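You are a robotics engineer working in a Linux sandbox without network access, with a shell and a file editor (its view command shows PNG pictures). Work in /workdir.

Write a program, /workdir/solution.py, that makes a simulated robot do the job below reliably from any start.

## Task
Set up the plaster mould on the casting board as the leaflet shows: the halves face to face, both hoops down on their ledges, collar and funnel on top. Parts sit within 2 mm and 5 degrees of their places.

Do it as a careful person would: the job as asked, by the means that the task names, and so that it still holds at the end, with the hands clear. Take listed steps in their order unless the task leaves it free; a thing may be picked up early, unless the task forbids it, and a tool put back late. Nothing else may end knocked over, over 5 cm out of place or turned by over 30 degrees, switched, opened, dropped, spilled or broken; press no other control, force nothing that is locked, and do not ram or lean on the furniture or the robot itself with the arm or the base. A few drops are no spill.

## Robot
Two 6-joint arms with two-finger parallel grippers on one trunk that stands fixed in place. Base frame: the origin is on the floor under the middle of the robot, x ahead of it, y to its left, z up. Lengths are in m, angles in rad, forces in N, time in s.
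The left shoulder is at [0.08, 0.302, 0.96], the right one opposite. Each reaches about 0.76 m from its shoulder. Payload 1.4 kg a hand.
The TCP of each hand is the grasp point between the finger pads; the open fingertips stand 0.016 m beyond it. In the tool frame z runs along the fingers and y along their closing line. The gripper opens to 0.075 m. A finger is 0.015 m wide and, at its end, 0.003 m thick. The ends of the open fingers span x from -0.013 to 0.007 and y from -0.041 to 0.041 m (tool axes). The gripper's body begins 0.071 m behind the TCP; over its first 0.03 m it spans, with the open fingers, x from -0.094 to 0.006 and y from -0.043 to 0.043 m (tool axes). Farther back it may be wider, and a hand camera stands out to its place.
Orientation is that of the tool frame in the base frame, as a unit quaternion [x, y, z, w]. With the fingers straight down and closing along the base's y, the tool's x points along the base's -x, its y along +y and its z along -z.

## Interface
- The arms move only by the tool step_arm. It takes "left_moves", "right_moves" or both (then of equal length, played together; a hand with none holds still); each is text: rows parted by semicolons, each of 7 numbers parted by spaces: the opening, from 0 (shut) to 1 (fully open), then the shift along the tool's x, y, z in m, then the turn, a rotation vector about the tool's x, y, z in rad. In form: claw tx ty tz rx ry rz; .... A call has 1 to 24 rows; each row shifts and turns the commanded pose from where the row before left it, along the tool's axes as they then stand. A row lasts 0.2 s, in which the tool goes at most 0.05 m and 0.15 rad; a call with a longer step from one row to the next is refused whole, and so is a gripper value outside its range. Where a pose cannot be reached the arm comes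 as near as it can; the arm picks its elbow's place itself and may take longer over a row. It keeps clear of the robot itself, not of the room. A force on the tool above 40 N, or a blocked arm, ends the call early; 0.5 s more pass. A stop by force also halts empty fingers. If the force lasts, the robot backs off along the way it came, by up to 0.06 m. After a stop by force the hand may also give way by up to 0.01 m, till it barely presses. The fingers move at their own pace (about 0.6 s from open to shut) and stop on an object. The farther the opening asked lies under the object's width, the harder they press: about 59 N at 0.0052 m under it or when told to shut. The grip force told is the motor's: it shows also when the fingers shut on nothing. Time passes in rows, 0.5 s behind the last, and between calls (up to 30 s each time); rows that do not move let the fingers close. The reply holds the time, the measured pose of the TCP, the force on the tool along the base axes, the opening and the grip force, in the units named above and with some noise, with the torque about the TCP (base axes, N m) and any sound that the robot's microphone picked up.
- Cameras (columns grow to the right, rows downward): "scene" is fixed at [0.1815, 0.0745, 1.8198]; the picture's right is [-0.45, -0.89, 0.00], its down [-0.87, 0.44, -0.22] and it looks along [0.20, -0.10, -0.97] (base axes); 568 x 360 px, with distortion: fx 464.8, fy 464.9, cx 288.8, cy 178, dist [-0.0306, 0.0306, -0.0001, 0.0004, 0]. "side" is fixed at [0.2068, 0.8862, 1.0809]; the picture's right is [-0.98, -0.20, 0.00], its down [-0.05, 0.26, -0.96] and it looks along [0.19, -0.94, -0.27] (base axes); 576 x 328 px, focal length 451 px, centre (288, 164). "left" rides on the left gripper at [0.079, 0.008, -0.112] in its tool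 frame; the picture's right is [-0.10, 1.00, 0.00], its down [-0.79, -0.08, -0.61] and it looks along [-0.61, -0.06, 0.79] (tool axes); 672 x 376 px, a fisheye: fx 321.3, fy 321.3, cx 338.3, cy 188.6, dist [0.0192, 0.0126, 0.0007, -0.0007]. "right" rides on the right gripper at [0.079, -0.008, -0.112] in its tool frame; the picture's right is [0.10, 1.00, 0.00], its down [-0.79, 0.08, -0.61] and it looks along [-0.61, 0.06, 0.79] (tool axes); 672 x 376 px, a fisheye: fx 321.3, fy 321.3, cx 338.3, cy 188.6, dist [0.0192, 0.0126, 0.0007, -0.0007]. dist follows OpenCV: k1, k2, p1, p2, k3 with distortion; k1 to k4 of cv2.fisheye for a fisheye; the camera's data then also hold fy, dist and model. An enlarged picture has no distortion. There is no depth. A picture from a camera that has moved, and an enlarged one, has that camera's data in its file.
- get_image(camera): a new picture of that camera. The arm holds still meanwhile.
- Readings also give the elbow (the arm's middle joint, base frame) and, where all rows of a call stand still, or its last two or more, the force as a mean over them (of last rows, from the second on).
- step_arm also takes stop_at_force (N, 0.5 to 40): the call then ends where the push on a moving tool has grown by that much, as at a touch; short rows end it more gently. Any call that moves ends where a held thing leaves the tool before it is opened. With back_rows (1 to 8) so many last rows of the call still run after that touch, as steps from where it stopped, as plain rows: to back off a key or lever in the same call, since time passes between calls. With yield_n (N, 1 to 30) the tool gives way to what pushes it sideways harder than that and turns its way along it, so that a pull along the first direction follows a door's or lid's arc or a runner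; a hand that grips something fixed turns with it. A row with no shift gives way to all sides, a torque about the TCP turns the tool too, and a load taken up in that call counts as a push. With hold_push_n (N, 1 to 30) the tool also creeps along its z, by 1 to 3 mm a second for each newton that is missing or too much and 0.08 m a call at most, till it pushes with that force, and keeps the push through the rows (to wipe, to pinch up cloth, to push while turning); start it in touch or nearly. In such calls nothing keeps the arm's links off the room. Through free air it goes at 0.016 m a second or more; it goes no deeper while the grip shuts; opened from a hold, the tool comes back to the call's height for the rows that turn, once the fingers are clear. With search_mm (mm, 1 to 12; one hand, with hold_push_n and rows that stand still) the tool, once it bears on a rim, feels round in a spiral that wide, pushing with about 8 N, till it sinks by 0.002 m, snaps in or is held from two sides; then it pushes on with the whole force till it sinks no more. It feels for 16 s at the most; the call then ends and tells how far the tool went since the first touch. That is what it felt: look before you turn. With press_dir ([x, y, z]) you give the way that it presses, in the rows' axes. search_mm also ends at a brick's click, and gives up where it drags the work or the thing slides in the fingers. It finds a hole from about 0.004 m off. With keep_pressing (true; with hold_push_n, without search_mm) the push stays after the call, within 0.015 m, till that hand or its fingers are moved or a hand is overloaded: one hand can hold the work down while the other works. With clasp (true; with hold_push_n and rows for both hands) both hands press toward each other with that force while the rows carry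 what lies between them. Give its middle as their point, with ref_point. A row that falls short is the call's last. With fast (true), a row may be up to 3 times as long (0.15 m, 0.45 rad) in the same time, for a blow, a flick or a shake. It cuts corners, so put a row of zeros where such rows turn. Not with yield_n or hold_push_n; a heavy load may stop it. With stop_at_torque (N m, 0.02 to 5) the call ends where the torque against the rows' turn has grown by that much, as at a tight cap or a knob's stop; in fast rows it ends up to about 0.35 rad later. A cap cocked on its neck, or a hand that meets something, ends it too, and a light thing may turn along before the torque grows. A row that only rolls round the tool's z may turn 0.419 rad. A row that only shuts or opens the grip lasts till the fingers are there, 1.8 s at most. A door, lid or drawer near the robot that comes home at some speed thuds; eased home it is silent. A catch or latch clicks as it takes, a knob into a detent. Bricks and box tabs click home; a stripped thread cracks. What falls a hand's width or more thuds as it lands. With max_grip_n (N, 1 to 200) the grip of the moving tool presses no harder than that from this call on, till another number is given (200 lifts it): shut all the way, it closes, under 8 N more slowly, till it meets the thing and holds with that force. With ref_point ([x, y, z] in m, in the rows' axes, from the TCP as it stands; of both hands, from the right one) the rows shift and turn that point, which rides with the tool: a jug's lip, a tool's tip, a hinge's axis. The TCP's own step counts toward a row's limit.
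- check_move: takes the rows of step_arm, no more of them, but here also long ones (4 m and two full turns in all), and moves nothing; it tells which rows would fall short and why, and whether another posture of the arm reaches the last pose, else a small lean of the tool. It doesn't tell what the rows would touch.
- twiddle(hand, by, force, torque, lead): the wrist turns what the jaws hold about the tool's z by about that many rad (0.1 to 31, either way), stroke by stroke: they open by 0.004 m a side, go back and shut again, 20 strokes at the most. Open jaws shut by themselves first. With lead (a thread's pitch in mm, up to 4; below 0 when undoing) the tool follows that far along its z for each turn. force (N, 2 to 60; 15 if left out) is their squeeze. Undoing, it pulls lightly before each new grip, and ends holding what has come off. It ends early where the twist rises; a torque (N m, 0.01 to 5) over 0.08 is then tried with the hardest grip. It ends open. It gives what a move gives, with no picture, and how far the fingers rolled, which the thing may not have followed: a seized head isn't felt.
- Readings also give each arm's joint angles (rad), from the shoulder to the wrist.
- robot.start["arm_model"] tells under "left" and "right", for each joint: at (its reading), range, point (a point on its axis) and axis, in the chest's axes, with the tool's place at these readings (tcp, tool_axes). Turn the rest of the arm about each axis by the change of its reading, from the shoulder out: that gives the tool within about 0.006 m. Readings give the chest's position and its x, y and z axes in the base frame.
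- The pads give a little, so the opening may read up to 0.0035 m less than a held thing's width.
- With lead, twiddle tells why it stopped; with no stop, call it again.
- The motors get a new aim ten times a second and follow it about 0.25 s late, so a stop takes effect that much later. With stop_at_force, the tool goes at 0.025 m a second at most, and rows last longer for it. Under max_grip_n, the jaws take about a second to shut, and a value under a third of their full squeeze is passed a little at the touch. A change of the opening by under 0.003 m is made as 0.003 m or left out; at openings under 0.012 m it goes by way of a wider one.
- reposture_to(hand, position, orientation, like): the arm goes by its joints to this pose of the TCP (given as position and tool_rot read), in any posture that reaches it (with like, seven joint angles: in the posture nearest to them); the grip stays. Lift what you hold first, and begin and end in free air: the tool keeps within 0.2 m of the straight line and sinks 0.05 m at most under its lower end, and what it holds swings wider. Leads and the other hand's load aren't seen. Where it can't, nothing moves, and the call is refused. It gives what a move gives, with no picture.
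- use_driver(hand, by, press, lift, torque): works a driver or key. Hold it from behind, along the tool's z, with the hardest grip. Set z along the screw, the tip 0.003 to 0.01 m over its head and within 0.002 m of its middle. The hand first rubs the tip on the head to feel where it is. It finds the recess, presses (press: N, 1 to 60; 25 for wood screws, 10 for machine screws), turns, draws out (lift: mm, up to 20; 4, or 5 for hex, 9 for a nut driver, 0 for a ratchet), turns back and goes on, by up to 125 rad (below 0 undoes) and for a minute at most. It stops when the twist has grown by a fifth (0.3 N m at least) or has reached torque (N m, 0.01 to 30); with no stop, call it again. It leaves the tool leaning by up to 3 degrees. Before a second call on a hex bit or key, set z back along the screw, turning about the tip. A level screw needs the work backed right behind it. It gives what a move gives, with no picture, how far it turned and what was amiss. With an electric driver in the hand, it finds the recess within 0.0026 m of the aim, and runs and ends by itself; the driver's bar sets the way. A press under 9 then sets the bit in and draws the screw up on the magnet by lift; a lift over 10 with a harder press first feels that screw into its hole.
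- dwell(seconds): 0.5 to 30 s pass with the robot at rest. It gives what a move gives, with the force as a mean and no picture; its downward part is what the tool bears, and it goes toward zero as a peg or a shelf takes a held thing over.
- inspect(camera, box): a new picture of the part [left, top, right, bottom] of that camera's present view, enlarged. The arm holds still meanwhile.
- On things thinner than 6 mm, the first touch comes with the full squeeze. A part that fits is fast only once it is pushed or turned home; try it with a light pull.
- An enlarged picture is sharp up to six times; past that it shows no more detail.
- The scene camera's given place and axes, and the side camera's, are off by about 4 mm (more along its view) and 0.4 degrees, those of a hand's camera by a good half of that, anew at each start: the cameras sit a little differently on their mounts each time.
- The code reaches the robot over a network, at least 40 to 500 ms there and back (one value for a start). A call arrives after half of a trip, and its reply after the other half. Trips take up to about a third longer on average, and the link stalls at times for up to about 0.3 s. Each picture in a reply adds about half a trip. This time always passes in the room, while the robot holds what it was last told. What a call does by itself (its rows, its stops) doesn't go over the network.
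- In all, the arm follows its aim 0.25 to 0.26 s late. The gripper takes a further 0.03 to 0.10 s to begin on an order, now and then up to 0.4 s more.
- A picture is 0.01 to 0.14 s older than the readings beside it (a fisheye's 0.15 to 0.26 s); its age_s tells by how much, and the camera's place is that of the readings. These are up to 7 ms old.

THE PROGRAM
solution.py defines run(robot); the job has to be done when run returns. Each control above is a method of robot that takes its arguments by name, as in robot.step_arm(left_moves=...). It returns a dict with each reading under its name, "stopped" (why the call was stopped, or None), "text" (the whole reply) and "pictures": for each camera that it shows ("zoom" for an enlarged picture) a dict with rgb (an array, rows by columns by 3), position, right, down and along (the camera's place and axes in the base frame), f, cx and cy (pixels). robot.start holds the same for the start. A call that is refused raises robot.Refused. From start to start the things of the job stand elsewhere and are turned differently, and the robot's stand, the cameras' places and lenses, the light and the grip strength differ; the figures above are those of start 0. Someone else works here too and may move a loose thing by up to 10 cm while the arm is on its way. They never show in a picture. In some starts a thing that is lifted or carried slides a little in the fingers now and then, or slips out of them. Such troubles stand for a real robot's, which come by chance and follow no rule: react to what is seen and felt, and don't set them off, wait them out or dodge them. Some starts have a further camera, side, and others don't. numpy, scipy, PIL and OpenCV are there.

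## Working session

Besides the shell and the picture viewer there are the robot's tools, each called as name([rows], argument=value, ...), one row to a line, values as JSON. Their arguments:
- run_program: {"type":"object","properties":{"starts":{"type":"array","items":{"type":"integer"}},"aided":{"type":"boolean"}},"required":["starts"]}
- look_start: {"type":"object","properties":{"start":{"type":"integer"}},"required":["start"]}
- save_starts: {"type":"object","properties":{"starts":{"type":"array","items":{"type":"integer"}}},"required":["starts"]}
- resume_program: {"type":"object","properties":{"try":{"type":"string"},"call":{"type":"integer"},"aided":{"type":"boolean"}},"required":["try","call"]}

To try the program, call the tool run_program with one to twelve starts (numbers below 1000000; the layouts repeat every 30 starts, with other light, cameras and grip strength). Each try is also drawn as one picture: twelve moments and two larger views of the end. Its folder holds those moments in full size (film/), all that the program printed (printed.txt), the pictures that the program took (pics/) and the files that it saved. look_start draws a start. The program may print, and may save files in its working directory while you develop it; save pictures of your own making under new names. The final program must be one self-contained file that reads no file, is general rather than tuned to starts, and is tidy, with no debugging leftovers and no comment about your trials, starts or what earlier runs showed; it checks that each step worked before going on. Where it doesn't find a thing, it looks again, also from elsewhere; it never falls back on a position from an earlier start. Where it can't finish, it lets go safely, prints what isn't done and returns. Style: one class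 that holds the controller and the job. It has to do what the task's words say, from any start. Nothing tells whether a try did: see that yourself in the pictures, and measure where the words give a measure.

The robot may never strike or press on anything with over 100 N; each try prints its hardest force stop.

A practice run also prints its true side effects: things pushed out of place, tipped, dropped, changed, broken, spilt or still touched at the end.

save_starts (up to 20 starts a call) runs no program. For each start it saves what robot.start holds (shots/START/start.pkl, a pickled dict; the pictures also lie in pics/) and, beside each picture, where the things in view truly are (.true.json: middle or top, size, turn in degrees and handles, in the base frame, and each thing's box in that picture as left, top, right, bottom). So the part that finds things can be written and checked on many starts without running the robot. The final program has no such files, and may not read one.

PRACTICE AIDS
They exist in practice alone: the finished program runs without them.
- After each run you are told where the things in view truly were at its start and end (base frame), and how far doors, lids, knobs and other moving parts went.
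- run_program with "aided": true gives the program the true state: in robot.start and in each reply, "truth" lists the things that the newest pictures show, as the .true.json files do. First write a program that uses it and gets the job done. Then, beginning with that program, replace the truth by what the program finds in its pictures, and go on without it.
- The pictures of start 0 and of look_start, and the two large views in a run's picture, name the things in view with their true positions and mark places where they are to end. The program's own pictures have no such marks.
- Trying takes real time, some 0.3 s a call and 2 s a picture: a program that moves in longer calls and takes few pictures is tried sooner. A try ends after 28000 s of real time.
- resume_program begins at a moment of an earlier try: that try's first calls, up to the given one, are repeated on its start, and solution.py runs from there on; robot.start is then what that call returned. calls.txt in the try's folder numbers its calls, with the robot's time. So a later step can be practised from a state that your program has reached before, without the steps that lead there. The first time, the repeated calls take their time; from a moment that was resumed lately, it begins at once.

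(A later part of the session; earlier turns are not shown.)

```bash
cd /workdir && cat src/c_vision.py src/c2_search.py
```

```text
# ---------------------------------------------------------------- solids and rays

def ring(x0, x1, y0, y1, z, corner=0.0):
    """A level rectangle in mm, counter-clockwise, with its corners cut off if asked."""
    if corner:
        c = corner
        points = [(x0 + c, y0), (x1 - c, y0), (x1, y0 + c), (x1, y1 - c),
                  (x1 - c, y1), (x0 + c, y1), (x0, y1 - c), (x0, y0 + c)]
    else:
        points = [(x0, y0), (x1, y0), (x1, y1), (x0, y1)]
    return np.array([(x, y, z) for x, y in points], float)


def circle(x, y, radius, z, sides=12):
    angles = np.arange(sides) * 2 * np.pi / sides
    return np.c_[x + radius * np.cos(angles), y + radius * np.sin(angles), np.full(sides, z)]


def solid(paint, *rings, edged=True):
    """The convex solid lofted through some rings (mm)."""
    rings = np.array(rings) * MM
    onward = np.roll(rings, -1, axis=1)
    middle = rings.mean((0, 1))
    normals = np.r_[np.cross(onward[:-1] - rings[1:], onward[1:] - rings[:-1]).reshape(-1, 3),
                    np.cross(rings[[0, -1]], onward[[0, -1]]).sum(1)]
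    anchors = np.r_[rings[:-1].reshape(-1, 3), rings[[0, -1], 0]]
    normals *= np.sign(((anchors - middle) * normals).sum(1))[:, None] / np.linalg.norm(normals, axis=1)[:, None]
    corners = rings.reshape(-1, 3)
    edges = np.r_[np.stack([rings, onward], 2).reshape(-1, 2, 3), np.stack([rings[:-1], rings[1:]], 2).reshape(-1, 2, 3)]
    return Record(paint=PAINTS.index(paint), normals=normals, offsets=(corners @ normals.T).max(0), corners=corners,
                  edges=edges if edged else edges[:0], middle=middle, radius=np.linalg.norm(corners - middle, axis=1).max())


def box(paint, x0, x1, y0, y1, z0, z1, bevel=0.0, edged=True):
    if not bevel:
        return solid(paint, ring(x0, x1, y0, y1, z0), ring(x0, x1, y0, y1, z1), edged=edged)
    b = bevel
    return solid(paint, ring(x0, x1, y0, y1, z0, b), ring(x0, x1, y0, y1, z1 - b, b),
                 ring(x0 + b, x1 - b, y0 + b, y1 - b, z1, b / 5), edged=edged)


def shape(solids):
    """Solids with points strung along their edges."""
    points, tangents = [np.zeros((0, 3))], [np.zeros((0, 3))]
    for a, b in np.concatenate([s.edges for s in solids]):
        count = int(size(b - a) / EDGE_SPACING + 0.3)
        points.append(a + np.outer((np.arange(count) + 0.5) / max(count, 1), b - a))
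        tangents.append(np.tile((b - a) / max(size(b - a), 1e-9), (count, 1)))
    points, tangents = np.concatenate(points), np.concatenate(tangents)
    corners = np.concatenate([s.corners for s in solids])
    low, high = corners.min(0), corners.max(0)
    return Record(solids=solids, points=points, tangents=tangents, corners=corners,
                  low=low, high=high, middle=(low + high) / 2, radius=size(high - low) / 2)


def untraced(form):
    return Record(**{**vars(form), "points": form.points[:0], "tangents": form.tangents[:0]})


def cast(bodies, origin, rays):
    """For each unit ray from the origin: the distance, body (-1: none), paint and normal of the first face it hits."""
    reach, owner = np.full(len(rays), np.inf), np.full(len(rays), -1)
    paint, facing = np.full(len(rays), PAINTS.index("unknown")), np.tile(UP, (len(rays), 1))
    for index, body in enumerate(bodies):
        axes = body.pose[:3, :3]
        start, local = (origin - body.pose[:3, 3]) @ axes, rays @ axes
        for part in body.shape.solids:
            toward = part.middle - start
            near = np.flatnonzero(toward @ toward - np.maximum(local @ toward, 0) ** 2 < part.radius ** 2)
            if not len(near):
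                continue
            rate = local[near] @ part.normals.T + 1e-12
            along = (part.offsets - part.normals @ start) / rate
            entering = np.where(rate < 0, along, -np.inf)
            face, enter = entering.argmax(1), entering.max(1)
            hit = (enter > 0) & (enter < np.where(rate > 0, along, np.inf).min(1)) & (enter < reach[near])
            near = near[hit]
            reach[near], owner[near], paint[near] = enter[hit], index, part.paint
            facing[near] = part.normals[face[hit]] @ axes.T
    return reach, owner, paint, facing


# ---------------------------------------------------------------- pictures

def tones(rgb):
    """Brightness, red against blue and green against both, on a log scale: shading changes only the first."""
    r, g, b = np.moveaxis(np.log(np.asarray(rgb, np.float32) + 12), -1, 0)
    return np.stack([(r + g + b) / 3, r - b, g - (r + b) / 2], -1)


def make_view(picture):
    rgb = np.ascontiguousarray(picture["rgb"])
    axes = Rotation.from_matrix(np.array([picture["right"], picture["down"], picture["along"]]).T).as_matrix()
    return Record(rgb=rgb.astype(np.float32), tones=tones(cv2.GaussianBlur(rgb.astype(np.float32), (0, 0), 0.7)),
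                  pose=pose(picture["position"], axes), f=float(picture["f"]),
                  centre=np.array([picture["cx"], picture["cy"]]) - 0.5, extent=np.array(rgb.shape[1::-1]))


def project(view, points):
    local = (points - view.pose[:3, 3]) @ view.pose[:3, :3]
    depth = np.maximum(local[..., 2], 1e-3)
    return view.centre + view.f * local[..., :2] / depth[..., None], depth


def rays_through(view, pixels):
    rays = np.c_[(pixels - view.centre) / view.f, np.ones(len(pixels))] @ view.pose[:3, :3].T
    return rays / np.linalg.norm(rays, axis=1)[:, None]


def within(view, pixels, border=0):
    return ((pixels >= border) & (pixels <= view.extent - 1 - border)).all(-1)


def sample(image, pixels):
    pixels = pixels.astype(np.float32)
    return cv2.remap(image, pixels[..., 0], pixels[..., 1], cv2.INTER_LINEAR, borderMode=cv2.BORDER_REPLICATE)


def expected_edges(view, bodies, wanted, pitch=4.0):
    """The points where the wanted bodies should show an edge, and the change of tone expected across each."""
    eye = view.pose[:3, 3]
    points, tangents, owner = [], [], []
    for index in wanted:
        body = bodies[index]
        distance = size(carry(body.pose, body.shape.middle[None])[0] - eye)
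        every = max(1, int(round(pitch * distance / view.f / EDGE_SPACING)))
        points.append(carry(body.pose, body.shape.points[::every]))
        tangents.append(body.shape.tangents[::every] @ body.pose[:3, :3].T)
        owner.append(np.full(len(points[-1]), index))
    points, tangents, owner = np.concatenate(points), np.concatenate(tangents), np.concatenate(owner)
    pixels, depth = project(view, points)
    along = project(view, points + tangents * 0.1 * MM)[0] - pixels
    length = np.linalg.norm(along, axis=1)
    kept = np.flatnonzero(within(view, pixels, 5) & (depth > 0.03) & (length > 0.25 * view.f * 0.1 * MM / depth))
    distance = np.linalg.norm(points[kept] - eye, axis=1)
    kept = kept[cast(bodies, eye, (points[kept] - eye) / distance[:, None])[0] > distance - 0.15 * MM]
    points, owner, pixels = points[kept], owner[kept], pixels[kept]
    normal = np.c_[-along[kept, 1], along[kept, 0]] / length[kept, None]
    offsets = np.array([-3.5, -1.6, -0.05, 0.05, 1.6, 3.5])
    rays = rays_through(view, (pixels + offsets[:, None, None] * normal).reshape(-1, 2))
    _, hit, paint, facing = (a.reshape(6, len(points), *a.shape[1:]) for a in cast(bodies, eye, rays))
    rise = facing[4, :, 2] - facing[1, :, 2]
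    outline = (paint[2] != paint[3]) & (paint[1] == paint[2]) & (paint[3] == paint[4])
    crease = ((paint[1:5] == paint[2]).all(0) & (np.abs(rise) > 0.6) & (np.abs(facing[3, :, 2] - facing[2, :, 2]) > 0.6)
              & np.isin(paint[2], CREASED))
    change = np.where(outline[:, None], PAINT_TONES[paint[4]] - PAINT_TONES[paint[1]], np.outer(np.sign(rise), [CREASE_STEP, 0, 0]))
    probe = change / TONE_SPREAD ** 2
    probe /= np.maximum((probe * change).sum(1), 1e-9)[:, None]
    distinct = np.linalg.norm(change / TONE_SPREAD, axis=1) > 1.2
    kept = ((outline & distinct) | crease) & (paint != PAINTS.index("unknown")).all(0) & (hit[2:4] == owner).any(0)
    return Record(points=points[kept], owner=owner[kept], pixels=pixels[kept], normal=normal[kept],
                  probe=probe[kept], outline=outline[kept])


def find_edges(view, edges, radius):
    """Searches across each expected edge; adds the offsets and strengths of the best few matches."""
    steps = np.arange(-radius - 3, radius + 4.0)
    sideways = edges.normal[:, ::-1] * [1, -1]
    lines = edges.pixels[:, None] + steps[:, None] * edges.normal[:, None]
    strips = [lines + side * sideways[:, None] for side in (-1.3, 0, 1.3)]
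    level = (sum(sample(view.tones, s) for s in strips) * edges.probe[:, None]).sum(2) / 3
    slope, jump = level[:, 4:-2] - level[:, 2:-4], level[:, 5:-1] - level[:, 1:-5]
    peak = (slope >= level[:, 3:-3] - level[:, 1:-5]) & (slope > level[:, 5:-1] - level[:, 3:-3])
    strength = np.where(peak & within(view, lines[:, 3:-3], 2), np.clip(np.minimum(jump, 2 * slope), 0, 1), 0)
    best = np.argsort(-strength * (1 - 0.3 * np.abs(steps[3:-3]) / radius), axis=1)[:, :4]
    rows = np.arange(len(best))[:, None]
    colours = sum(sample(view.rgb, s) for s in strips)[rows[..., None], best[..., None] + np.arange(7)]
    contrast = colours[:, :, 5] - colours[:, :, 1]
    share = ((colours - colours[:, :, 1:2]) * contrast[:, :, None]).sum(3) / ((contrast ** 2).sum(2)[..., None] + 1e-6)
    edges.offsets = steps[best + 3] + np.clip(1.5 - share[..., 2:5].sum(2), -1, 1)
    edges.strengths = np.where(strength[rows, best] > 0.22, strength[rows, best], 0)


def coarse_shift(view, edges, radius):
    """Some of the expected edges, and their pixels after the turn, scaling and shift that best lays them on those seen."""
    shrink = max(2.0, radius / 14)
    small = cv2.resize(view.tones, None, fx=1 / shrink, fy=1 / shrink, interpolation=cv2.INTER_AREA)
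    small = cv2.GaussianBlur(small, (0, 0), 0.8)
    slopes = np.concatenate([cv2.Sobel(small, cv2.CV_32F, 1, 0), cv2.Sobel(small, cv2.CV_32F, 0, 1)], 2) * 0.36
    reach = int(np.ceil(radius / shrink))
    pad = 3 * reach + 20
    slopes = np.pad(slopes, ((pad, pad), (pad, pad), (0, 0)))
    windows = np.lib.stride_tricks.sliding_window_view(slopes, (2 * reach + 1,) * 2, (0, 1))
    chosen = np.flatnonzero(edges.outline)
    chosen = chosen[::max(1, len(chosen) // 220)]
    weights = (edges.normal[chosen, :, None] * edges.probe[chosen, None]).reshape(-1, 6).astype(np.float32)
    middle = edges.pixels[chosen].mean(0)
    best, goal = -1.0, None
    for roll in np.arange(-(radius // 18), radius // 18 + 1) * 0.035:
        for scale in (1.0,) if radius < 30 else (0.95, 1.0, 1.05):
            moved = middle + scale * (edges.pixels[chosen] - middle) @ turn(2, roll)[:2, :2].T
            cells = np.round((moved + 0.5) / shrink - 0.5).astype(int) + pad - reach
            cells = np.clip(cells, 0, np.array(windows.shape[1::-1]) - 1)
            scores = np.clip(np.einsum("ncij,nc->nij", windows[cells[:, 1], cells[:, 0]], weights), 0, 0.7).mean(0)
            if scores.max() > best:
                row, column = np.unravel_index(scores.argmax(), scores.shape)
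                best, goal = scores.max(), moved + (np.array([column, row]) - reach) * shrink
    return chosen, goal


def levers(view, points, normal, pivot):
    """How far points move across their edges in the picture as their body is nudged about a pivot."""
    local = (points - view.pose[:3, 3]) @ view.pose[:3, :3]
    depth = local[:, 2:]
    push = np.c_[normal, -(normal * local[:, :2]).sum(1, keepdims=True) / depth] * view.f / depth @ view.pose[:3, :3].T
    return np.c_[push, np.cross(points - pivot, push)]


def pixel_spread(view, bodies, prior):
    """The largest standard deviation, in pixels, of the place of any edge in view, given the prior of a fit."""
    spread = 0.0
    for slot, body in enumerate(bodies, 1):
        points = carry(body.pose, body.shape.points[::20])
        pixels, depth = project(view, points)
        points = points[within(view, pixels) & (depth > 0.03)]
        own = np.r_[:6, 6 * slot:6 * slot + 6]
        for axis in np.eye(2) if len(points) else ():
            normal = np.tile(axis, (len(points), 1))
            rows = np.c_[-levers(view, points, normal, view.pose[:3, 3]), levers(view, points, normal, body.pose[:3, 3])]
            spread = max(spread, np.sqrt(((rows @ prior[np.ix_(own, own)]) * rows).sum(1).mean()))
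    return spread


def fit(view, bodies, free, prior, radii, coarse=0):
    """Nudges the camera and the free bodies until their edges lie on those in the picture.

    prior is the joint covariance of the nudges of the camera and of each free body; radii are the successive search
    distances in pixels, and coarse that of a first wide search. The result holds the new poses, the share of each
    body's edges that was found, and the terms (pull, firmness) of a Kalman update in those nudges.
    """
    view, bodies = Record(**vars(view)), [Record(shape=b.shape, pose=b.pose) for b in bodies]
    movers = [view] + [bodies[i] for i in free]
    before = [mover.pose for mover in movers]
    result = Record(nudges=np.zeros(len(prior)), pull=np.zeros(len(prior)), firmness=np.zeros(prior.shape))

    def attach(edges):
        edges.slot = np.argmax(edges.owner[:, None] == np.array(free), axis=1) + 1
        frames = inverse(np.array([mover.pose for mover in movers]))[edges.slot]
        edges.local = carry(frames, edges.points[:, None])[:, 0]

    def linearise(edges, normal):
        frames = np.array([mover.pose for mover in movers])[edges.slot]
        points, rows = carry(frames, edges.local[:, None])[:, 0], np.zeros((len(normal), len(movers), 6))
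        rows[:, 0] = -levers(view, points, normal, view.pose[:3, 3])
        rows[np.arange(len(rows)), edges.slot] = levers(view, points, normal, frames[:, :3, 3])
        return project(view, points)[0], rows.reshape(len(rows), -1)

    def solve(rows, misses, weights):
        information = rows.T @ (rows * weights[:, None])
        damping = inverse(np.eye(len(prior)) + information @ prior)
        result.pull = damping @ (rows.T @ (weights * misses) + information @ result.nudges)
        result.firmness, result.nudges = damping @ information, prior @ result.pull
        for mover, frame, step in zip(movers, before, result.nudges.reshape(-1, 6)):
            mover.pose = nudged(frame, step)

    edges = expected_edges(view, bodies, free)
    if coarse and edges.outline.sum() > 15:
        chosen, goal = coarse_shift(view, edges, coarse)
        edges = Record(points=edges.points[chosen], owner=edges.owner[chosen])
        attach(edges)
        for _ in range(3):
            (pixels, across), (_, down) = (linearise(edges, np.tile(axis, (len(goal), 1))) for axis in np.eye(2))
            solve(np.r_[across, down], (goal - pixels).T.ravel(), np.full(2 * len(goal), 1 / 900))
    for number, radius in enumerate(radii):
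        if number or coarse:
            edges = expected_edges(view, bodies, free)
        edges.found = np.zeros(len(edges.points), bool)
        if not len(edges.points):
            break
        find_edges(view, edges, radius)
        attach(edges)
        for slack in np.geomspace(radius * 0.7, max(0.8, radius * 0.2), 6):
            pixels, rows = linearise(edges, edges.normal)
            misses = edges.offsets - ((pixels - edges.pixels) * edges.normal).sum(1)[:, None]
            belief = edges.strengths / (1 + (misses / slack) ** 2) ** 2
            pick = (np.arange(len(belief)), belief.argmax(1))
            solve(rows, misses[pick], belief[pick] * np.where(edges.outline, 1, 0.4) / (2 + slack ** 2))
            edges.found = (np.abs(misses[pick]) < 1.3) & (edges.strengths[pick] > 0)
    outlines, creases = ([edges.found[(edges.owner == i) & (edges.outline == kind)] for i in free] for kind in (True, False))
    result.edges, result.eye, result.poses = edges, view.pose, [mover.pose for mover in movers[1:]]
    result.counts = np.array([len(found) for found in outlines])
    result.supports = np.array([found.sum() / (len(found) + 3) for found in outlines])
    result.creases = np.array([found.sum() / (len(found) + 10) for found in creases])
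    result.covariance = prior - prior @ result.firmness @ prior
    return result


PAINT_TONES = tones(list(COLOURS.values()))


# ---------------------------------------------------------------- searching a picture

def on_level(view, pixels, height=TABLE):
    rays, eye = rays_through(view, np.asarray(pixels, float)), view.pose[:3, 3]
    return eye + rays * ((height - eye[2]) / np.minimum(rays[:, 2], -1e-3))[:, None]


def paint_labels(view):
    """The paint of each pixel, judged against the tone of the wood within the arms' reach."""
    pixels = np.mgrid[:view.extent[0]:4, :view.extent[1]:4].reshape(2, -1).T
    near = (np.abs(on_level(view, pixels)[:, :2] - [0.45, 0.1]) < [0.25, 0.45]).all(1)
    seen, wood = view.tones[pixels[near, 1], pixels[near, 0]], PAINT_TONES[0]
    for spread in ((0.7, 0.22, 0.08), (0.4, 0.12, 0.05)):
        alike = (np.abs(seen - wood) < spread).all(1)
        wood = np.median(seen[alike], axis=0) if alike.any() else wood
    names = ("table", "board", "plaster", "unknown", "blue", "red", "yellow")
    paints = np.array([PAINTS.index(name) for name in names])
    steps = (view.tones - wood + PAINT_TONES[0])[..., None, :] - PAINT_TONES[paints]
    return paints[((steps / LABEL_SPREAD) ** 2).sum(-1).argmin(-1)]


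def paint_over(canvas, view, bodies, paint=None, corner=(0, 0)):
    """Draws the bodies' silhouettes: 1 where the paint shows (or anything, if none is named), 2 for other paints."""
    hulls = [(carry(body.pose, part.corners), part.paint) for body in bodies for part in body.shape.solids]
    for corners, own in sorted(hulls, key=lambda hull: hull[0][:, 2].max()):
        pixels = np.clip(project(view, corners)[0] - corner, -2e4, 2e4)
        cv2.fillConvexPoly(canvas, cv2.convexHull(np.round(pixels * 8).astype(np.int32)), 1 if paint in (None, own) else 2, shift=3)
    return canvas


def silhouette(view, bodies, margin=0):
    mask = paint_over(np.zeros(view.extent[::-1], np.uint8), view, bodies)
    return cv2.dilate(mask, np.ones((2 * margin + 1,) * 2)) > 0


def blobs(mask, least):
    """The pixels (column, row) of each patch of a mask that has at least so many, largest first."""
    count, labels, stats, _ = cv2.connectedComponentsWithStats(mask.astype(np.uint8))
    order = sorted(range(1, count), key=lambda i: -stats[i, cv2.CC_STAT_AREA])
    return [np.argwhere(labels == i)[:, ::-1] for i in order if stats[i, cv2.CC_STAT_AREA] >= least]


def slab(paint, points, bottom, top):
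    """A body over the convex hull of points on the table; heights in mm above the table."""
    outline = cv2.approxPolyDP(cv2.convexHull((points[:, :2] / MM).astype(np.float32)), 1.5, True)[:, 0]
    outline = cv2.convexHull(outline)[:, 0].astype(float)
    rings = [np.c_[outline, np.full(len(outline), z)] for z in (bottom, top)]
    return Record(shape=shape([solid(paint, *rings, edged=False)]), pose=pose(TABLE * UP))


def find_table(view, labels):
    wood = cv2.morphologyEx((labels == PAINTS.index("table")).astype(np.uint8), cv2.MORPH_OPEN, np.ones((7, 7)))
    patches = blobs(wood, 200)
    if not patches:
        return None
    return slab("table", on_level(view, np.concatenate([p for p in patches if len(p) > len(patches[0]) / 6])), -20, 0)


def find_easel(view, labels):
    """The leaflet's easel: a white face with wood along its lower edge and no white beside it."""
    def face(across, up):
        return np.array([(x, v * EASEL_DEPTH, max(v, 0) * EASEL_HEIGHT) for x in across for v in up]) * MM
    edge, white = EASEL_WIDTH / 2, labels == PAINTS.index("plaster")
    along, inner, outer = np.linspace(6 - edge, edge - 6, 11), (6 - edge, edge - 6), (-8 - edge, edge + 8)
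    tests = ((face(along, (0.02,)), white), (face(along, (-0.05,)), labels == PAINTS.index("table")),
             (np.r_[face(inner, (0.1, 0.3, 0.5, 0.7)), face(along[::2], (0.45, 0.97))], white),
             (face(outer, (0.02, 0.15, 0.3, 0.5)), ~white))
    best, score = np.array([0.65, 0.05, -np.pi / 2]), 0
    for steps, counts, blur in (((0.012, 0.03, 0.06), (22, 15, 17), 3), ((0.003, 0.004, 0.012), (8, 9, 8), 1)):
        grid = best + np.mgrid[tuple(slice(-n, n + 1) for n in counts)].reshape(3, -1).T * steps
        frames = pose(np.c_[grid[:, :2], np.full(len(grid), TABLE)], turn(2, grid[:, 2]))
        scores = 0
        for points, mask in tests:
            share, pixels = cv2.GaussianBlur(mask.astype(np.float32), (0, 0), blur), project(view, carry(frames, points))[0]
            columns, rows = np.moveaxis(np.clip(np.round(pixels).astype(int), 0, view.extent - 1), -1, 0)
            scores = scores + np.where(within(view, pixels), share[rows, columns], 0.55).mean(1) / len(tests)
        best, score = grid[scores.argmax()], scores.max()
    return Record(shape=SHAPES["easel"], pose=pose([*best[:2], TABLE], turn(2, best[2]))) if score > 0.65 else None


def strange_patches(view, labels, table, known, margin):
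    """The patches on the table that are neither wood nor within a margin of a known body."""
    strange = (labels != PAINTS.index("table")) & ~silhouette(view, known, margin)
    strange &= cv2.erode(silhouette(view, [table]).astype(np.uint8), np.ones((9, 9))) > 0
    return blobs(strange, 45)


def likely_poses(view, evidence, patch, group, paint, yaws):
    """Slides the silhouette of a group of bodies over a patch of the evidence; gives a score and a pose for each yaw."""
    height = TABLE + group[0].shape.middle[2]
    centre = patch.mean(0)
    spot = on_level(view, [centre], height)[0]
    frames = pose([*spot[:2], TABLE], turn(2, yaws))
    pixels = project(view, carry(frames, np.concatenate([carry(b.pose, b.shape.corners) for b in group])))[0]
    low, high = np.floor(pixels.min((0, 1))).astype(int) - 5, np.ceil(pixels.max((0, 1))).astype(int) + 5
    if (high - low).max() > 1.2 * view.extent.max():
        return []
    slide = np.ceil(np.ptp(patch, axis=0) / 2).astype(int) + 6
    window = cv2.warpAffine(evidence, np.c_[np.eye(2), slide - low], tuple(int(n) for n in high - low + 2 * slide), borderValue=0.5)
    found = []
    for frame in frames:
        bodies = [Record(shape=b.shape, pose=frame @ b.pose) for b in group]
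        stamp = paint_over(np.zeros((high - low)[::-1], np.uint8), view, bodies, paint, low)
        rim = (cv2.dilate(stamp, np.ones((7, 7))) > 0) & (stamp == 0)
        weights = (stamp == 1) / max((stamp == 1).sum(), 1) - 0.8 * rim / max(rim.sum(), 1)
        _, score, _, at = cv2.minMaxLoc(cv2.matchTemplate(window, weights.astype(np.float32), cv2.TM_CCORR))
        found.append((score, shifted(frame, on_level(view, [centre + at - slide], height)[0] - spot)))
    return found


def peaks(found):
    """Those of a round of scored yaws that beat their neighbours."""
    scores = np.array([score for score, _ in found])
    return [found[i] for i in range(len(found)) if scores[i] >= np.take(scores, range(i - 3, i + 4), mode="wrap").max()]
```

```bash
cd /workdir && cat src/d_shapes.py src/e_arm.py
```

```text
# ---------------------------------------------------------------- the kit (mm; origins at the middle of the underside)

def board_shape():
    solids = [box("board", -75, 75, -60, 60, 2.8, 20, 0.9)]
    for sx in (1, -1):
        for sy in (1, -1):
            for (x0, x1), (y0, y1) in (((49.3, 58), (12.5, 39)), ((30.5, 58), (30.3, 39))):
                solids.append(box("cleat", *sorted((sx * x0, sx * x1)), *sorted((sy * y0, sy * y1)), 19, 26, 0.35))
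    return shape(solids)


def key(x, y, z):
    return solid("plaster", circle(x, y, 5, z), circle(x, y, 4.6, z + 2), circle(x, y, 2.6, z + 6))


def half_shape():
    """The parting face looks along -x; the other three sides step in at two ledges."""
    def level(inset, z):
        return ring(-24, 24 - inset, inset - 29, 29 - inset, z)
    form = shape([solid("plaster", level(0, 0.4), level(0, 17.7)),
                  solid("plaster", level(3.1, 17.7), level(3.1, 50.4), level(4.7, 52)),
                  solid("plaster", level(6.1, 52), level(6.1, 78.4), level(7.7, 80)), key(4, 0, 80)])
    whole = (form.points[:, 0] > -23.9 * MM) | (np.abs(form.points[:, 1]) > 13 * MM)
    form.points, form.tangents = form.points[whole], form.tangents[whole]
    return form


def hoop_shape(paint, x, y, wall=2.85, top=13.8):
    form = shape([box(paint, -x, x, y - wall, y, 0.1, top), box(paint, -x, x, -y, wall - y, 0.1, top),
                  box(paint, x - wall, x, -y, y, 0.1, top), box(paint, -x, wall - x, -y, y, 0.1, top)])
    sharp = (np.abs(form.points[:, 0]) < (x - 1.5) * MM) | (np.abs(form.points[:, 1]) < (y - 1.5) * MM)
    form.points, form.tangents = form.points[sharp], form.tangents[sharp]
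    return form


def funnel_shape():
    return shape([solid("yellow", circle(0, 0, 12.9, 14, 32), circle(0, 0, 25.7, 35.6, 32), circle(0, 0, 25.9, 48, 32)),
                  solid("yellow", circle(0, 0, 6, 0, 16), circle(0, 0, 8, 14, 16))])


def easel_shape():
    x, y = EASEL_WIDTH / 2, EASEL_DEPTH
    return shape([solid("paper", ring(-x, x, 0, y + 5, 0), ring(-x, x, y, y + 5, EASEL_HEIGHT), edged=False)])


def trunk_shape():
    shoulders = [solid("unknown", circle(60, y, 55, 860), circle(60, y, 55, 1020), edged=False) for y in (-300, 300)]
    return shape([box("unknown", -80, 166, -438, 438, 800, 866, edged=False)] + shoulders)


SHAPES = {"board": board_shape(), "half": half_shape(), "funnel": funnel_shape(), "easel": easel_shape(), "trunk": trunk_shape(),
          "foot": shape([box("plaster", -48, 48, -29, 29, 1.7, 20)]
                        + [key(x, y, 20) for x in (-32, 32) for y in (-14, 14)]),
          "collar": shape([box("plaster", -42, 42, -23, 23, 0.7, 20)]),
          "blue": hoop_shape("blue", 48.5, 29.55), "red": hoop_shape("red", 45.5, 26.5),
          "hand": shape([box("unknown", -140, 115, -85, 85, -290, 20, edged=False)]),
          "holder": shape([solid("table", circle(0, 0, 42, 0), circle(0, 0, 42, 21), edged=False)])}


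# ---------------------------------------------------------------- the arms

SIDES = {"left": 1.0, "right": -1.0}
UPPER_ARM, FOREARM, WRIST, TCP = 0.264, (0.245, 0.0, 0.06), 0.074, (-0.044, 0.0, -0.1663)
JOINT_AXES = (2, 1, 1, 1, 0, 2)
LOWEST = np.array([-2.583, -1.536, 0.48, -1.536, 0.035, -2.059])
HIGHEST = np.array([3.019, 2.059, 3.054, 1.536, 3.107, 2.059])
PARKED = np.array([-0.9, 0.0, 1.45, 1.45, 1.57, 0.0])
LINK_WEIGHTS = ((1, 14.4, (0, 0, 0.132)), (2, 9.6, (0.12, 0, 0.05)), (3, 4.6, (0.01, 0, -0.055)), (5, 9.8, (-0.01, 0, -0.05)))
FRICTION, FRICTION_PER_TORQUE = np.array([3.3, 4.0, 1.5, 7.0, 5.0, 5.3]) * 1e-3, np.array([0, 1.1, 1.5, 0, 0, 0]) * 1e-3
SCATTER = np.array([1.0, 3.5, 5.0, 3.5, 2.5, 2.0]) * 1e-3
DROOP = np.array([0, 8, 8, 0, 0, 0]) * 1e-3
READING_SPREAD = np.array([0.12 * MM] * 3 + [0.6e-3] * 3)
PLAY = np.array([3.0, 0.7, 0.5, 0.5, 0.6, 0.6]) * 1e-3
FULL_OPENING = 75 * MM

# What the pictures teach about an arm, six numbers each: joint offsets, sag per torque, play, a passing joint error,
# a nudge of the arm's base and one of the camera on its mount.
OFFSETS, SAG, BACKLASH, PASSING, BASE, MOUNT = (slice(6 * i, 6 * i + 6) for i in range(6))
ARM_MEAN = np.r_[np.zeros(6), np.array([0, 1, 2, 6, 3, 0]) * 1e-3, PLAY, np.zeros(18)]
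ARM_SPREAD = np.r_[np.array([1, 1.3, 1.3, 2.5, 2.5, 2.5]) * DEG, np.array([0, 1.5, 3, 5, 4, 0]) * 1e-3, 0.4 * PLAY,
                   np.array([1.5, 1.5, 1.5, 2, 2, 2]) * 1e-3, [2.5 * MM] * 3, [0.4 * DEG] * 3, [2.5 * MM] * 3, [0.25 * DEG] * 3]


def joint_signs(hand):
    return np.array([-SIDES[hand], 1, 1, 1, SIDES[hand], SIDES[hand]])


def shoulder(hand):
    return np.array([0.06, 0.3 * SIDES[hand], 0.96])


def links(hand, joints):
    """The frames of an arm's six links and of its tool, for one set of joint angles or an array of them."""
    angles = (np.asarray(joints) - np.array([0, 0, 1, 1, 1, 0]) * np.pi / 2) * joint_signs(hand)
    places = (shoulder(hand), (0.02, 0, 0), (0, 0, UPPER_ARM), FOREARM, (0, 0, -WRIST), (0, 0, 0))
    frames = [np.eye(4)]
    for i, (place, axis) in enumerate(zip(places, JOINT_AXES)):
        frames.append(frames[-1] @ pose(place, turn(axis, angles[..., i])))
    return frames[1:] + [frames[-1] @ pose(TCP, np.diag([-1.0, 1, -1]))]


def forward(hand, joints):
    return links(hand, joints)[-1]


def backward(hand, tool):
    """The joint angles for tool poses; where one is out of reach the elbow comes out straight."""
    x, z = -tool[..., :3, 0], tool[..., :3, 2]
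    wrist = tool[..., :3, 3] - TCP[0] * x + TCP[2] * z - shoulder(hand)
    swing = np.arctan2(wrist[..., 1], wrist[..., 0])
    x, z, wrist = (np.einsum("...ji,...j->i...", turn(2, swing), v) for v in (x, z, wrist))
    aside, pitch = np.arcsin(np.clip(z[1], -1, 1)), np.arctan2(-z[0], -z[2])
    out, up = wrist[0] - 0.02 + WRIST * np.sin(pitch), wrist[2] + WRIST * np.cos(pitch)
    forearm = size(FOREARM)
    bend = np.arccos(np.clip((out ** 2 + up ** 2 - UPPER_ARM ** 2 - forearm ** 2) / (2 * UPPER_ARM * forearm), -1, 1))
    lift = np.arctan2(out, up) - np.arctan2(forearm * np.sin(bend), UPPER_ARM + forearm * np.cos(bend))
    elbow = bend + np.arctan2(FOREARM[2], FOREARM[0])
    ahead, above = np.cos(pitch) * x[0] - np.sin(pitch) * x[2], np.sin(pitch) * x[0] + np.cos(pitch) * x[2]
    roll = np.arctan2(np.cos(aside) * x[1] + np.sin(aside) * above, ahead)
    angles = np.stack([swing, lift, elbow, pitch + np.pi - lift - elbow, aside, roll], -1)
    return angles * joint_signs(hand) + np.array([0, 0, 0, 0, np.pi / 2, 0])


def jacobian(hand, joints):
    """The nudge of the tool for each joint's turn, and the torque of gravity on each joint."""
    frames = links(hand, joints)
    axes = np.array([f[:3, axis] for f, axis in zip(frames, JOINT_AXES)]) * joint_signs(hand)[:, None]
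    origins = np.array([f[:3, 3] for f in frames[:6]])
    torques = sum(-weight * np.cross(axes, carry(frames[link], np.array([centre])) - origins)[:, 2] * (np.arange(6) <= link)
                  for link, weight, centre in LINK_WEIGHTS)
    return np.r_[np.cross(axes, frames[6][:3, 3] - origins).T, axes.T], torques


def displaced(hand, joints, by):
    """Joint angles that shift the tool by about that much, giving up its orientation first where the reach ends."""
    goal, weights = shifted(forward(hand, joints), by), np.array([1, 1, 1, 0.08, 0.08, 0.08])
    for _ in range(8):
        rates, miss = jacobian(hand, joints)[0] * weights[:, None], gap(forward(hand, joints), goal) * weights
        stiffness = np.where(np.minimum(joints - LOWEST, HIGHEST - joints) < 0.061, 0.1, 3e-4)
        step = np.linalg.solve(rates.T @ rates + np.diag(stiffness), rates.T @ miss)
        joints = np.clip(joints + np.clip(step, -0.3, 0.3), LOWEST + 0.06, HIGHEST - 0.06)
    return joints


def lever(offset):
    """How a nudge of a body shows at a point that lies this far from its origin."""
    out = np.eye(6)
    out[:3, 3:] = np.cross(offset, np.eye(3))
    return out


def in_parent(frame):
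    """Turns nudges along a frame's axes into nudges along its parent's."""
    return np.kron(np.eye(2), frame[:3, :3])


# ---------------------------------------------------------------- the hand (mm, tool frame)

# Sections of a finger from its tip back: z, the span along x, thickness.
FINGER = ((15.3, -6.3, 5.2, 3), (5, -12.8, 6.2, 4.8), (-10, -23.3, 6.2, 7.3), (-42, -46.8, 6.2, 19.5), (-62, -94, 6.2, 25))


def hand_shape(width, traced):
    """The hand as its camera sees it: either with edges to be traced, or a little larger, as a mask."""
    paint, grow = ("finger", 0) if traced else ("unknown", 1)
    solids = [box("unknown", -96, 10, -70, 70, -105, -61, edged=False)]
    for side in (1, -1):
        rings = [ring(x0 - grow, x1 + grow, *sorted(side * (width / MM / 2 + y) for y in (-grow / 2, thick + grow)), z + grow)
                 for z, x0, x1, thick in FINGER]
        solids += [solid(paint, *rings[i:i + 2], edged=traced and i < 3) for i in range(4)]
    form = shape(solids)
    front = form.points[:, 2] > -38 * MM
    form.points, form.tangents = form.points[front], form.tangents[front]
    return form


def hand_spheres():
    """Spheres that cover the shut hand, and the side to which each moves as it opens."""
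    depths, *profile = np.array(((16, -7.5, 7.5, 3),) + FINGER[1:])[::-1].T
    spheres = []
    for z in (16, 11, 6, 1, -5, -12, -20, -30, -42, -52, -62):
        x0, x1, thick = (np.interp(z, depths, values) for values in profile)
        for x in np.linspace(x0, max(x1, 7.5), int((x1 - x0) / (5 if z > -10 else 11)) + 2):
            spheres += [(x, side * y, z, 0, side) for side in (1, -1) for y in (0, thick)]
    spheres += [(x, y, -80, 11, 0) for x in np.linspace(-86, -2, 7) for y in np.linspace(-42, 42, 7)]
    spheres += [(-44, 0, -120, 32, 0), (-85, 0, -110, 20, 0), (-44, 0, -240, 50, 0), (88, 0, -124, 23, 0)]
    spheres += [(x, 0, -124, 9, 0) for x in (0, 18, 36, 54)]
    spheres += [(*point, 35, 0) for point in circle(-44, 0, 55, -170, 8)]
    spheres = np.array(spheres, float)
    return Record(centres=spheres[:, :3] * MM, radii=spheres[:, 3] * MM, sides=spheres[:, 4])


HAND = hand_spheres()


def hand_points(width):
    return HAND.centres + np.multiply.outer(width, np.outer(HAND.sides, [0, 0.5, 0]))


def clearance(points, radii, bodies, enough=40 * MM):
    """For each set of spheres, the least gap to any of the bodies, up to a gap that is enough."""
    flat = points.reshape(-1, 3)
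    radii = np.broadcast_to(radii, points.shape[:-1]).ravel()
    gaps = np.full(len(flat), float(enough))
    lows, highs = (np.ascontiguousarray(flat.T + sign * (radii + enough)) for sign in (-1, 1))
    for body in bodies:
        corners = carry(body.pose, body.shape.corners)
        near = np.flatnonzero(((lows < corners.max(0)[:, None]) & (highs > corners.min(0)[:, None])).all(0))
        local = (flat[near] - body.pose[:3, 3]) @ body.pose[:3, :3]
        faces = np.min([(part.normals @ local.T - part.offsets[:, None]).max(0) for part in body.shape.solids], axis=0)
        gaps[near] = np.minimum(gaps[near], faces - radii[near])
    return gaps.reshape(points.shape[:-1]).min(-1)
```

```bash
cd /workdir && cat src/f_kit.py src/g_motion.py
```

```text
# ---------------------------------------------------------------- how the parts are held and where they go

PAD_DEPTH = 8 * MM
ALONG = (-37, -29, -20, -10, 0, 10, 20, 29, 37)


def pinches(width, offsets, heights, yaws=(0, np.pi), rolls=(0,), frame=np.eye(4), cost=0.0):
    """Grips across the y of a frame within a part, at all leans about the closing line (lengths in mm).

    taking and holding are the tool's poses in the part's frame before and after the pads have squared it up.
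    """
    choices = np.meshgrid(offsets, heights, np.arange(-30, 61, 6) * DEG, yaws, rolls)
    offset, height, lean, yaw, roll = (choice.ravel() for choice in choices)
    axes = turn(2, yaw) @ turn(1, -lean) @ np.diag([-1.0, 1, -1])
    pads = np.c_[offset, np.zeros(len(offset)), height] * MM
    taking, holding = (frame @ pose(pads - PAD_DEPTH * a[:, :, 2], a) for a in (turn(0, roll) @ axes, axes))
    return Record(taking=taking, holding=holding, width=np.full(len(pads), width * MM),
                  opening=np.full(len(pads), min(FULL_OPENING, (width + 22) * MM)),
                  cost=cost + ((offset - np.median(offsets)) / 25) ** 2 + (height - min(heights)) / 12 + (roll / (4 * DEG)) ** 2)


def joined(*families):
    return Record(**{name: np.concatenate([vars(family)[name] for family in families]) for name in vars(families[0])})


def some(grips, index):
    return Record(**{name: values[index] for name, values in vars(grips).items()})


def crosswise(x):
    return pose([x * MM, 0, 0], turn(2, np.pi / 2))


def block_grips(width, offsets):
    return joined(pinches(width, offsets, (11, 14, 17)), pinches(width, offsets[::2], (16,), rolls=np.array([-8, -4, 4, 8]) * DEG, cost=8))


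def hoop_grips(length, width):
    ends = [pinches(2.85, (-12, 0, 12), (11,), frame=crosswise(side * (length - 2.85) / 2), cost=4) for side in (1, -1)]
    return joined(pinches(width, ALONG, (11, 13)), *ends)


def kind_of_part(paint, period, weight=0.0, entry=0, rise=0, seat=(0, 0, 0), grips=None, rest=0):
    """period: the turn after which it looks the same; weight in N; seat: its place on what bears it; entry: the height
    over its seat at which it engages; rise: the height from which it is lowered; rest: its height over the table (mm)."""
    return Record(paint=paint, period=period, weight=weight, entry=entry * MM, rise=rise * MM, seat=np.array(seat) * MM,
                  grips=grips, rest=rest * MM)


KIT = {"board": kind_of_part("board", np.pi),
       "holder": kind_of_part("table", np.pi),
       "foot": kind_of_part("plaster", np.pi, 1.8, 6, 32, (0, 0, 20.7), block_grips(58, ALONG)),
       "half": kind_of_part("plaster", 2 * np.pi, 2.4, 6, 40, (24, 0, 20),
                            joined(pinches(45.8, (-13, -8, -3, 2, 7), (63, 66, 69)),
                                   pinches(41.9, (-16, 16), (63, 66, 69), frame=crosswise(-3.05), cost=5))),
       "blue": kind_of_part("blue", np.pi, 0.2, 34, 78, (0, 0, 17.8), hoop_grips(97, 59)),
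       "red": kind_of_part("red", np.pi, 0.2, 28, 44, (0, 0, 52), hoop_grips(91, 53)),
       "collar": kind_of_part("plaster", np.pi, 1.2, 6, 30, (0, 0, 80), block_grips(46, ALONG[1:-1])),
       "funnel": kind_of_part("yellow", 15 * DEG, 0.2, 14, 30, (0, 0, 6), pinches(51.8, (0,), (42,), np.arange(24) * 15 * DEG), rest=7)}
STEPS = ("foot", "half", "half", "blue", "red", "collar", "funnel")
SEARCH_ORDER = (("board",), ("yellow",), ("blue",), ("red",), ("plaster", "unknown"))
WORK_MIDDLE = np.array([0.43, 0.07])
HAND_VIEW = (150, 0, 526, 376)
LOOKOUTS = [np.array([swing, 0.1, 1.75, 1.25, 1.57, 0.0]) for swing in (0.0, 0.55, 1.1)]
RELAY_COST = 10.0
SQUEEZE = 35.0
HOVER = 55 * MM
PICTURE_NOISE = np.array([0.15 * MM] * 3 + [0.12 * DEG] * 3)
MISS_WEIGHTS = np.array([1, 1, 0.4, 0.04, 0.04, 0.045])
JOINT_SETS = np.array(list(product((0, 1), repeat=6)))
TABLE_LEVEL = Record(shape=shape([box("table", 100, 1500, -1500, 1500, -100, 0, edged=False)]), pose=pose(TABLE * UP))
ROUTE_CHOICES = sorted(product((0, 0.07, 0.1, 0.13, 0.16, 0.2, 0.24, 0.3), (0, 0.1, 0.22)), key=sum)


def on_table(across, angle):
    return np.array([across, across, 0, 0, 0, angle])


def in_air(across, angle):
    return np.repeat([across, angle], 3)


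def in_pads(along, angle):
    return np.array([along, 0, along, 0, angle, 0])


def between_pads(in_hand, holding):
    """A part's pose in the hand once the pads have centred it and turned its sides flat against them."""
    pads = carry(holding, PAD_DEPTH * UP[None])[0]
    squared = nudged(in_hand @ pose(pads), np.r_[np.zeros(3), np.cross(in_hand[:3, :3] @ holding[:3, 1], [0, 1, 0])])
    return shifted(squared, [0, -squared[1, 3], 0]) @ pose(-pads)


class MouldJob:
    """Controller and job. One Kalman filter holds both arms' errors and every part's pose, in the scene camera's
    idea of the base frame. A step that fails raises RuntimeError; the job then draws back, looks and plans anew."""

    def __init__(self, robot):
        self.robot = robot
        self.reply = robot.start
        self.things = [Record(kind=kind, shape=SHAPES[kind], slot=slice(6 * i, 6 * i + 6), pose=None, arm=None,
                              mounted=False, placed=False, alarms=0) for i, kind in enumerate(("board", "holder") + STEPS)]
        self.board, self.holder = self.things[:2]
        self.table, self.easel, self.clutter, self.surveyed = None, None, [], False
        self.arms = []
        for i, hand in enumerate(SIDES):
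            first, read = 6 * len(self.things) + len(ARM_MEAN) * i, self.reading(hand)
            self.arms.append(Record(hand=hand, slot=slice(first, first + len(ARM_MEAN)), model=ARM_MEAN.copy(), mount=None,
                                    read=read, aim=read, slack=np.zeros(6), drag=np.ones(6), parked=False,
                                    width=self.reply[hand + "_grip_width"], opening=FULL_OPENING, thing=None, grip=None))
        self.covariance = np.diag(np.r_[np.zeros(6 * len(self.things)), ARM_SPREAD, ARM_SPREAD] ** 2)
        shared = np.zeros((len(self.covariance), 6))
        for arm in self.arms:
            shared[arm.slot][BASE] = lever(shoulder(arm.hand) - [*WORK_MIDDLE, TABLE]) * [7 * MM, 7 * MM, 3 * MM, 0, 0, 0.5 * DEG]
        self.covariance += shared @ shared.T

    # ------------------------------------------------------------ where the arms are

    def reading(self, hand):
        """The joint angles as read, sharpened by the reading of the tool's pose."""
        joints = np.delete(self.reply[hand + "_joint angles"], 2)
        tool = pose(self.reply[hand + "_position"], Rotation.from_quat(self.reply[hand + "_tool_rot"]).as_matrix())
        rates, miss = jacobian(hand, joints)[0] / READING_SPREAD[:, None], gap(forward(hand, joints), tool) / READING_SPREAD
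        return joints + np.linalg.solve(rates.T @ rates + np.eye(6) / 0.6e-3 ** 2, rates.T @ miss)

    def error_terms(self, arm, read, slack):
        """The matrix that turns an arm's first 24 model numbers into true minus read joint angles."""
        return np.hstack([np.eye(6), np.diag(jacobian(arm.hand, read)[1]), -np.diag(slack), np.eye(6)])

    def error(self, arm, read, slack):
        return self.error_terms(arm, read, slack) @ arm.model[:BASE.start]

    def joints(self, arm):
        return arm.read + self.error(arm, arm.read, arm.slack)

    def base(self, arm):
        return nudged(pose(shoulder(arm.hand)), arm.model[BASE]) @ pose(-shoulder(arm.hand))

    def tool(self, arm, joints=None):
        return self.base(arm) @ forward(arm.hand, self.joints(arm) if joints is None else joints)

    def joints_for(self, arm, tool):
        return backward(arm.hand, inverse(self.base(arm)) @ tool)

    def margin(self, arm, joints):
        """How far true joint angles keep the motors from the ends of their range."""
        read = joints - self.error(arm, arm.read, np.zeros(6))
        return np.minimum(np.minimum(read, joints) - LOWEST, HIGHEST - read).min(-1)

    def tool_rates(self, arm):
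        """The tool's nudge for a change of the filter's state."""
        rates = np.zeros((6, len(self.covariance)))
        own = rates[:, arm.slot]
        own[:, :BASE.start] = jacobian(arm.hand, self.joints(arm))[0] @ self.error_terms(arm, arm.read, arm.slack)
        own[:, BASE] = lever(self.tool(arm)[:3, 3] - shoulder(arm.hand))
        return rates

    def doubt(self, arm):
        """The standard deviation of the tool's place relative to the board."""
        rates = self.tool_rates(arm)[:3]
        rates[:, self.board.slot] = -np.eye(6)[:3]
        return float(np.sqrt(np.trace(rates @ self.covariance @ rates.T)))

    # ------------------------------------------------------------ moving

    def take_readings(self, reply):
        self.reply = reply
        for arm in self.arms:
            if arm.hand + "_position" not in reply:
                continue
            read = self.reading(arm.hand)
            moved, arm.read, arm.width = read - arm.read, read, reply[arm.hand + "_grip_width"]
            arm.slack = np.clip(arm.slack + moved / np.maximum(PLAY, 1.5e-3), -1, 1)
            kept, passing = np.exp(-size(moved) / 0.8), np.arange(arm.slot.start, arm.slot.stop)[PASSING]
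            arm.model[PASSING] *= kept
            self.covariance[passing] *= kept
            self.covariance[:, passing] *= kept
            self.covariance[passing, passing] += (1 - kept ** 2) * ARM_SPREAD[PASSING] ** 2
            if arm.thing:
                arm.thing.pose = self.tool(arm) @ arm.thing.in_hand

    def holds(self, arm):
        """Whether the opening fits the grip."""
        return max(arm.grip.width - 4.5 * MM, 0.3 * arm.grip.width) < arm.width < arm.grip.width + 2.5 * MM

    def play(self, arm, aims):
        """Sends commanded joint angles as rows, in as many calls as it takes."""
        rows, last = [], arm.aim
        for aim in aims:
            step = gap(forward(arm.hand, last), forward(arm.hand, aim))
            count = int(max(size(step[:3]) / 0.045, size(step[3:]) / 0.135)) + 1
            rows += list(np.linspace(last, aim, count + 1)[1:])
            last = aim
        for batch in np.array_split(rows, (len(rows) + 23) // 24):
            frames = forward(arm.hand, np.r_[[arm.aim], batch])
            steps = [gap(np.eye(4), step) for step in inverse(frames[:-1]) @ frames[1:]]
            text = "; ".join(" ".join(f"{value:.7f}" for value in (arm.opening / FULL_OPENING, *step)) for step in steps)
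            try:
                self.take_readings(self.robot.step_arm(**{arm.hand + "_moves": text}, max_grip_n=SQUEEZE))
            except self.robot.Refused as refusal:
                raise RuntimeError(f"a move was refused: {refusal}") from refusal
            arm.aim, arm.parked = batch[-1], False
            if self.reply["stopped"] or np.abs(arm.aim - arm.read).max() > 0.15:
                arm.aim = arm.read
                raise RuntimeError(f"the {arm.hand} arm stopped short: {self.reply['stopped']}")
            if arm.thing and not self.holds(arm):
                raise RuntimeError(f"the {arm.thing.kind} slipped")

    def drive(self, arm, path, free=True):
        """Follows true joint angles, one set a row, leading each joint by its friction and play in the way it turns.

        After a move through free air, what the joints still lack corrects the idea of the commanded pose.
        """
        goal, way, slack, aims = self.joints(arm), np.zeros(6), arm.slack, []
        start, weight = goal, KIT[arm.thing.kind].weight if arm.thing else 0.0
        for joints in path:
            moving = np.abs(joints - goal) > 0.5e-3
            way, goal = np.where(moving, np.sign(joints - goal), way), np.where(moving, joints, goal)
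            slack = np.where(way != 0, way, slack)
            rates, torques = jacobian(arm.hand, goal)
            friction = FRICTION + FRICTION_PER_TORQUE * np.abs(torques)
            read = goal - self.error(arm, goal - arm.model[OFFSETS], slack)
            aims.append(read + friction * arm.drag * way + DROOP * weight * rates[2])
        self.play(arm, aims + aims[-1:])
        turned_back = (way * (goal - start) < 0) | (np.ptp(np.r_[[start], path], axis=0) > 0.03)
        arm.slack = np.where(turned_back, slack, arm.slack)
        if free:
            lack = (read - arm.read) * np.abs(way)
            arm.aim = arm.aim - 0.4 * lack
            arm.drag = np.clip(arm.drag + 0.1 * np.clip(lack * way / friction, -1, 1), 0.5, 1.8)

    def glide(self, arm, goal, pace=8 * MM, free=True):
        """Takes the tool along a straight line, at so much a row."""
        start = self.tool(arm)
        step = gap(start, goal)
        count = int(max(size(step[:3]), 0.15 * size(step[3:])) / pace) + 1
        path = self.joints_for(arm, np.array([nudged(start, step * share) for share in np.arange(1, count + 1) / count]))
        if self.margin(arm, path[-1]) < min(0.0, self.margin(arm, self.joints(arm))):
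            raise RuntimeError(f"the {arm.hand} arm can't reach that far")
        self.drive(arm, path, free)

    def rise(self, arm, by, pace=8 * MM):
        """Takes the tool straight up, letting it lean where the reach ends."""
        path, count = [self.joints(arm)], int(by / pace) + 1
        for _ in range(count):
            path.append(displaced(arm.hand, path[-1], by / count * UP))
        self.drive(arm, path[1:])

    def offset(self, arm, goal):
        """The nudge that would take the held part, or else the tool, to where it belongs with the tool at a goal."""
        point = arm.thing.in_hand if arm.thing else np.eye(4)
        return gap(self.tool(arm) @ point, goal @ point)

    def miss(self, arm, goal):
        return size(self.offset(arm, goal) * MISS_WEIGHTS)

    def inch(self, arm, goal, free=True):
        """A short move toward a pose with only those joints that gain more than they scatter; False if there are none."""
        joints, point = self.joints(arm), arm.thing.pose[:3, 3] if arm.thing else self.tool(arm)[:3, 3]
        rates = MISS_WEIGHTS[:, None] * lever(point - self.tool(arm)[:3, 3]) @ jacobian(arm.hand, joints)[0]
        wanted, used = self.offset(arm, goal) * MISS_WEIGHTS, rates * JOINT_SETS[:, None]
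        moves = (inverse(np.swapaxes(used, 1, 2) @ used + 2e-5 * np.eye(6)) @ (wanted @ used)[..., None])[..., 0]
        left = ((moves @ rates.T - wanted) ** 2).sum(1) + 0.5 * ((used * SCATTER) ** 2).sum((1, 2))
        move = moves[left.argmin()]
        if not move.any() or self.margin(arm, joints + move) < min(0.0, self.margin(arm, joints)):
            return False
        self.drive(arm, np.linspace(joints, joints + move, int(size(self.offset(arm, goal)[:3]) / (3 * MM)) + 2)[1:], free)
        return True

    def settle(self, arm, goal, within, tries=3, free=True):
        """Corrects the joints until the tool rests at a pose."""
        for _ in range(tries):
            if self.miss(arm, goal) < within:
                break
            if self.miss(arm, goal) > 5 * MM:
                self.glide(arm, goal, free=free)
            elif not self.inch(arm, goal, free):
                break

    def work_jaws(self, arm, opening):
        arm.opening = opening
        self.play(arm, [arm.aim] * (6 if opening == 0 else 3))

    def spheres(self, arm):
        """Centres (tool frame) and radii that cover the hand and what it holds."""
        if not arm.thing:
            return hand_points(max(arm.opening, arm.width)), HAND.radii
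        load = carry(arm.thing.in_hand, np.r_[arm.thing.shape.points[::5], arm.thing.shape.corners[::3]])
        return np.r_[hand_points(arm.width), load], np.r_[HAND.radii, np.zeros(len(load))]

    def obstacles(self, arm, besides=()):
        """All that this arm's hand must keep off, the table apart."""
        other = self.arms[arm is self.arms[0]]
        block = Record(shape=SHAPES["hand"], pose=self.tool(other))
        fixed = [Record(shape=SHAPES["trunk"], pose=np.eye(4)), block] + self.clutter + [self.easel] * bool(self.easel)
        return fixed + [t for t in self.standing() if not any(t is skipped for skipped in besides)]

    def standing(self):
        return [thing for thing in self.things if thing.pose is not None and not thing.arm]

    def route(self, arm, goal, floor=0.0):
        """The lowest way through the air, not under a floor, to some joint angles that keeps clear of everything."""
        start, (centres, radii) = self.joints(arm), self.spheres(arm)
        bodies, wanted = self.obstacles(arm) + [TABLE_LEVEL], min(14 * MM + 1.5 * self.doubt(arm), 35 * MM)
        best, best_lack = None, np.inf
        for level, back in ROUTE_CHOICES:
            def raised(joints, inward=0.0):
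                place = forward(arm.hand, joints)[:3, 3]
                toward = (shoulder(arm.hand) - place) * [1, 1, 0]
                by = max(TABLE + max(level, floor) - place[2], 0) * UP + toward * min(inward / size(toward), 1 - 0.22 / size(toward))
                return displaced(arm.hand, joints, by) if by[2] or inward else joints
            ends = raised(start), raised(goal)
            corners = [start, ends[0], raised((ends[0] + ends[1]) / 2, back), ends[1], goal]
            path = [start]
            for a, b in zip(corners, corners[1:]):
                step = gap(forward(arm.hand, a), forward(arm.hand, b))
                count = np.ceil(max(size(step[:3]) / 0.012, np.abs(b - a).max() / 0.04, size(step[3:]) / 0.055))
                path += list(np.linspace(a, b, int(count) + 1)[1:])
            tools = self.tool(arm, np.array(path))
            gaps = clearance(carry(tools, centres), radii, bodies)
            away = [np.linalg.norm(tools[:, :3, 3] - tools[end, :3, 3], axis=1) for end in (0, -1)]
            allowed = np.minimum(wanted, np.minimum(gaps[0] + 0.15 * away[0], gaps[-1] + 0.15 * away[1]) - 2 * MM)
            lack = (allowed - gaps).max()
            if lack < best_lack and gaps.min() > min(gaps[0], gaps[-1], 5 * MM) - 2 * MM:
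                best, best_lack = np.array(path), lack
            if best_lack <= 0:
                break
        if best is None:
            raise RuntimeError(f"no free way for the {arm.hand} arm")
        return best

    def travel(self, arm, goal):
        """Goes to some joint angles; high over the table while it isn't known where everything stands."""
        floor = 0.0 if self.surveyed and not self.lost() else 0.2
        self.drive(arm, self.route(arm, goal, floor)[::-2][::-1])

    def park(self, arm):
        if not arm.parked:
            self.travel(arm, PARKED)
            arm.parked = True
```

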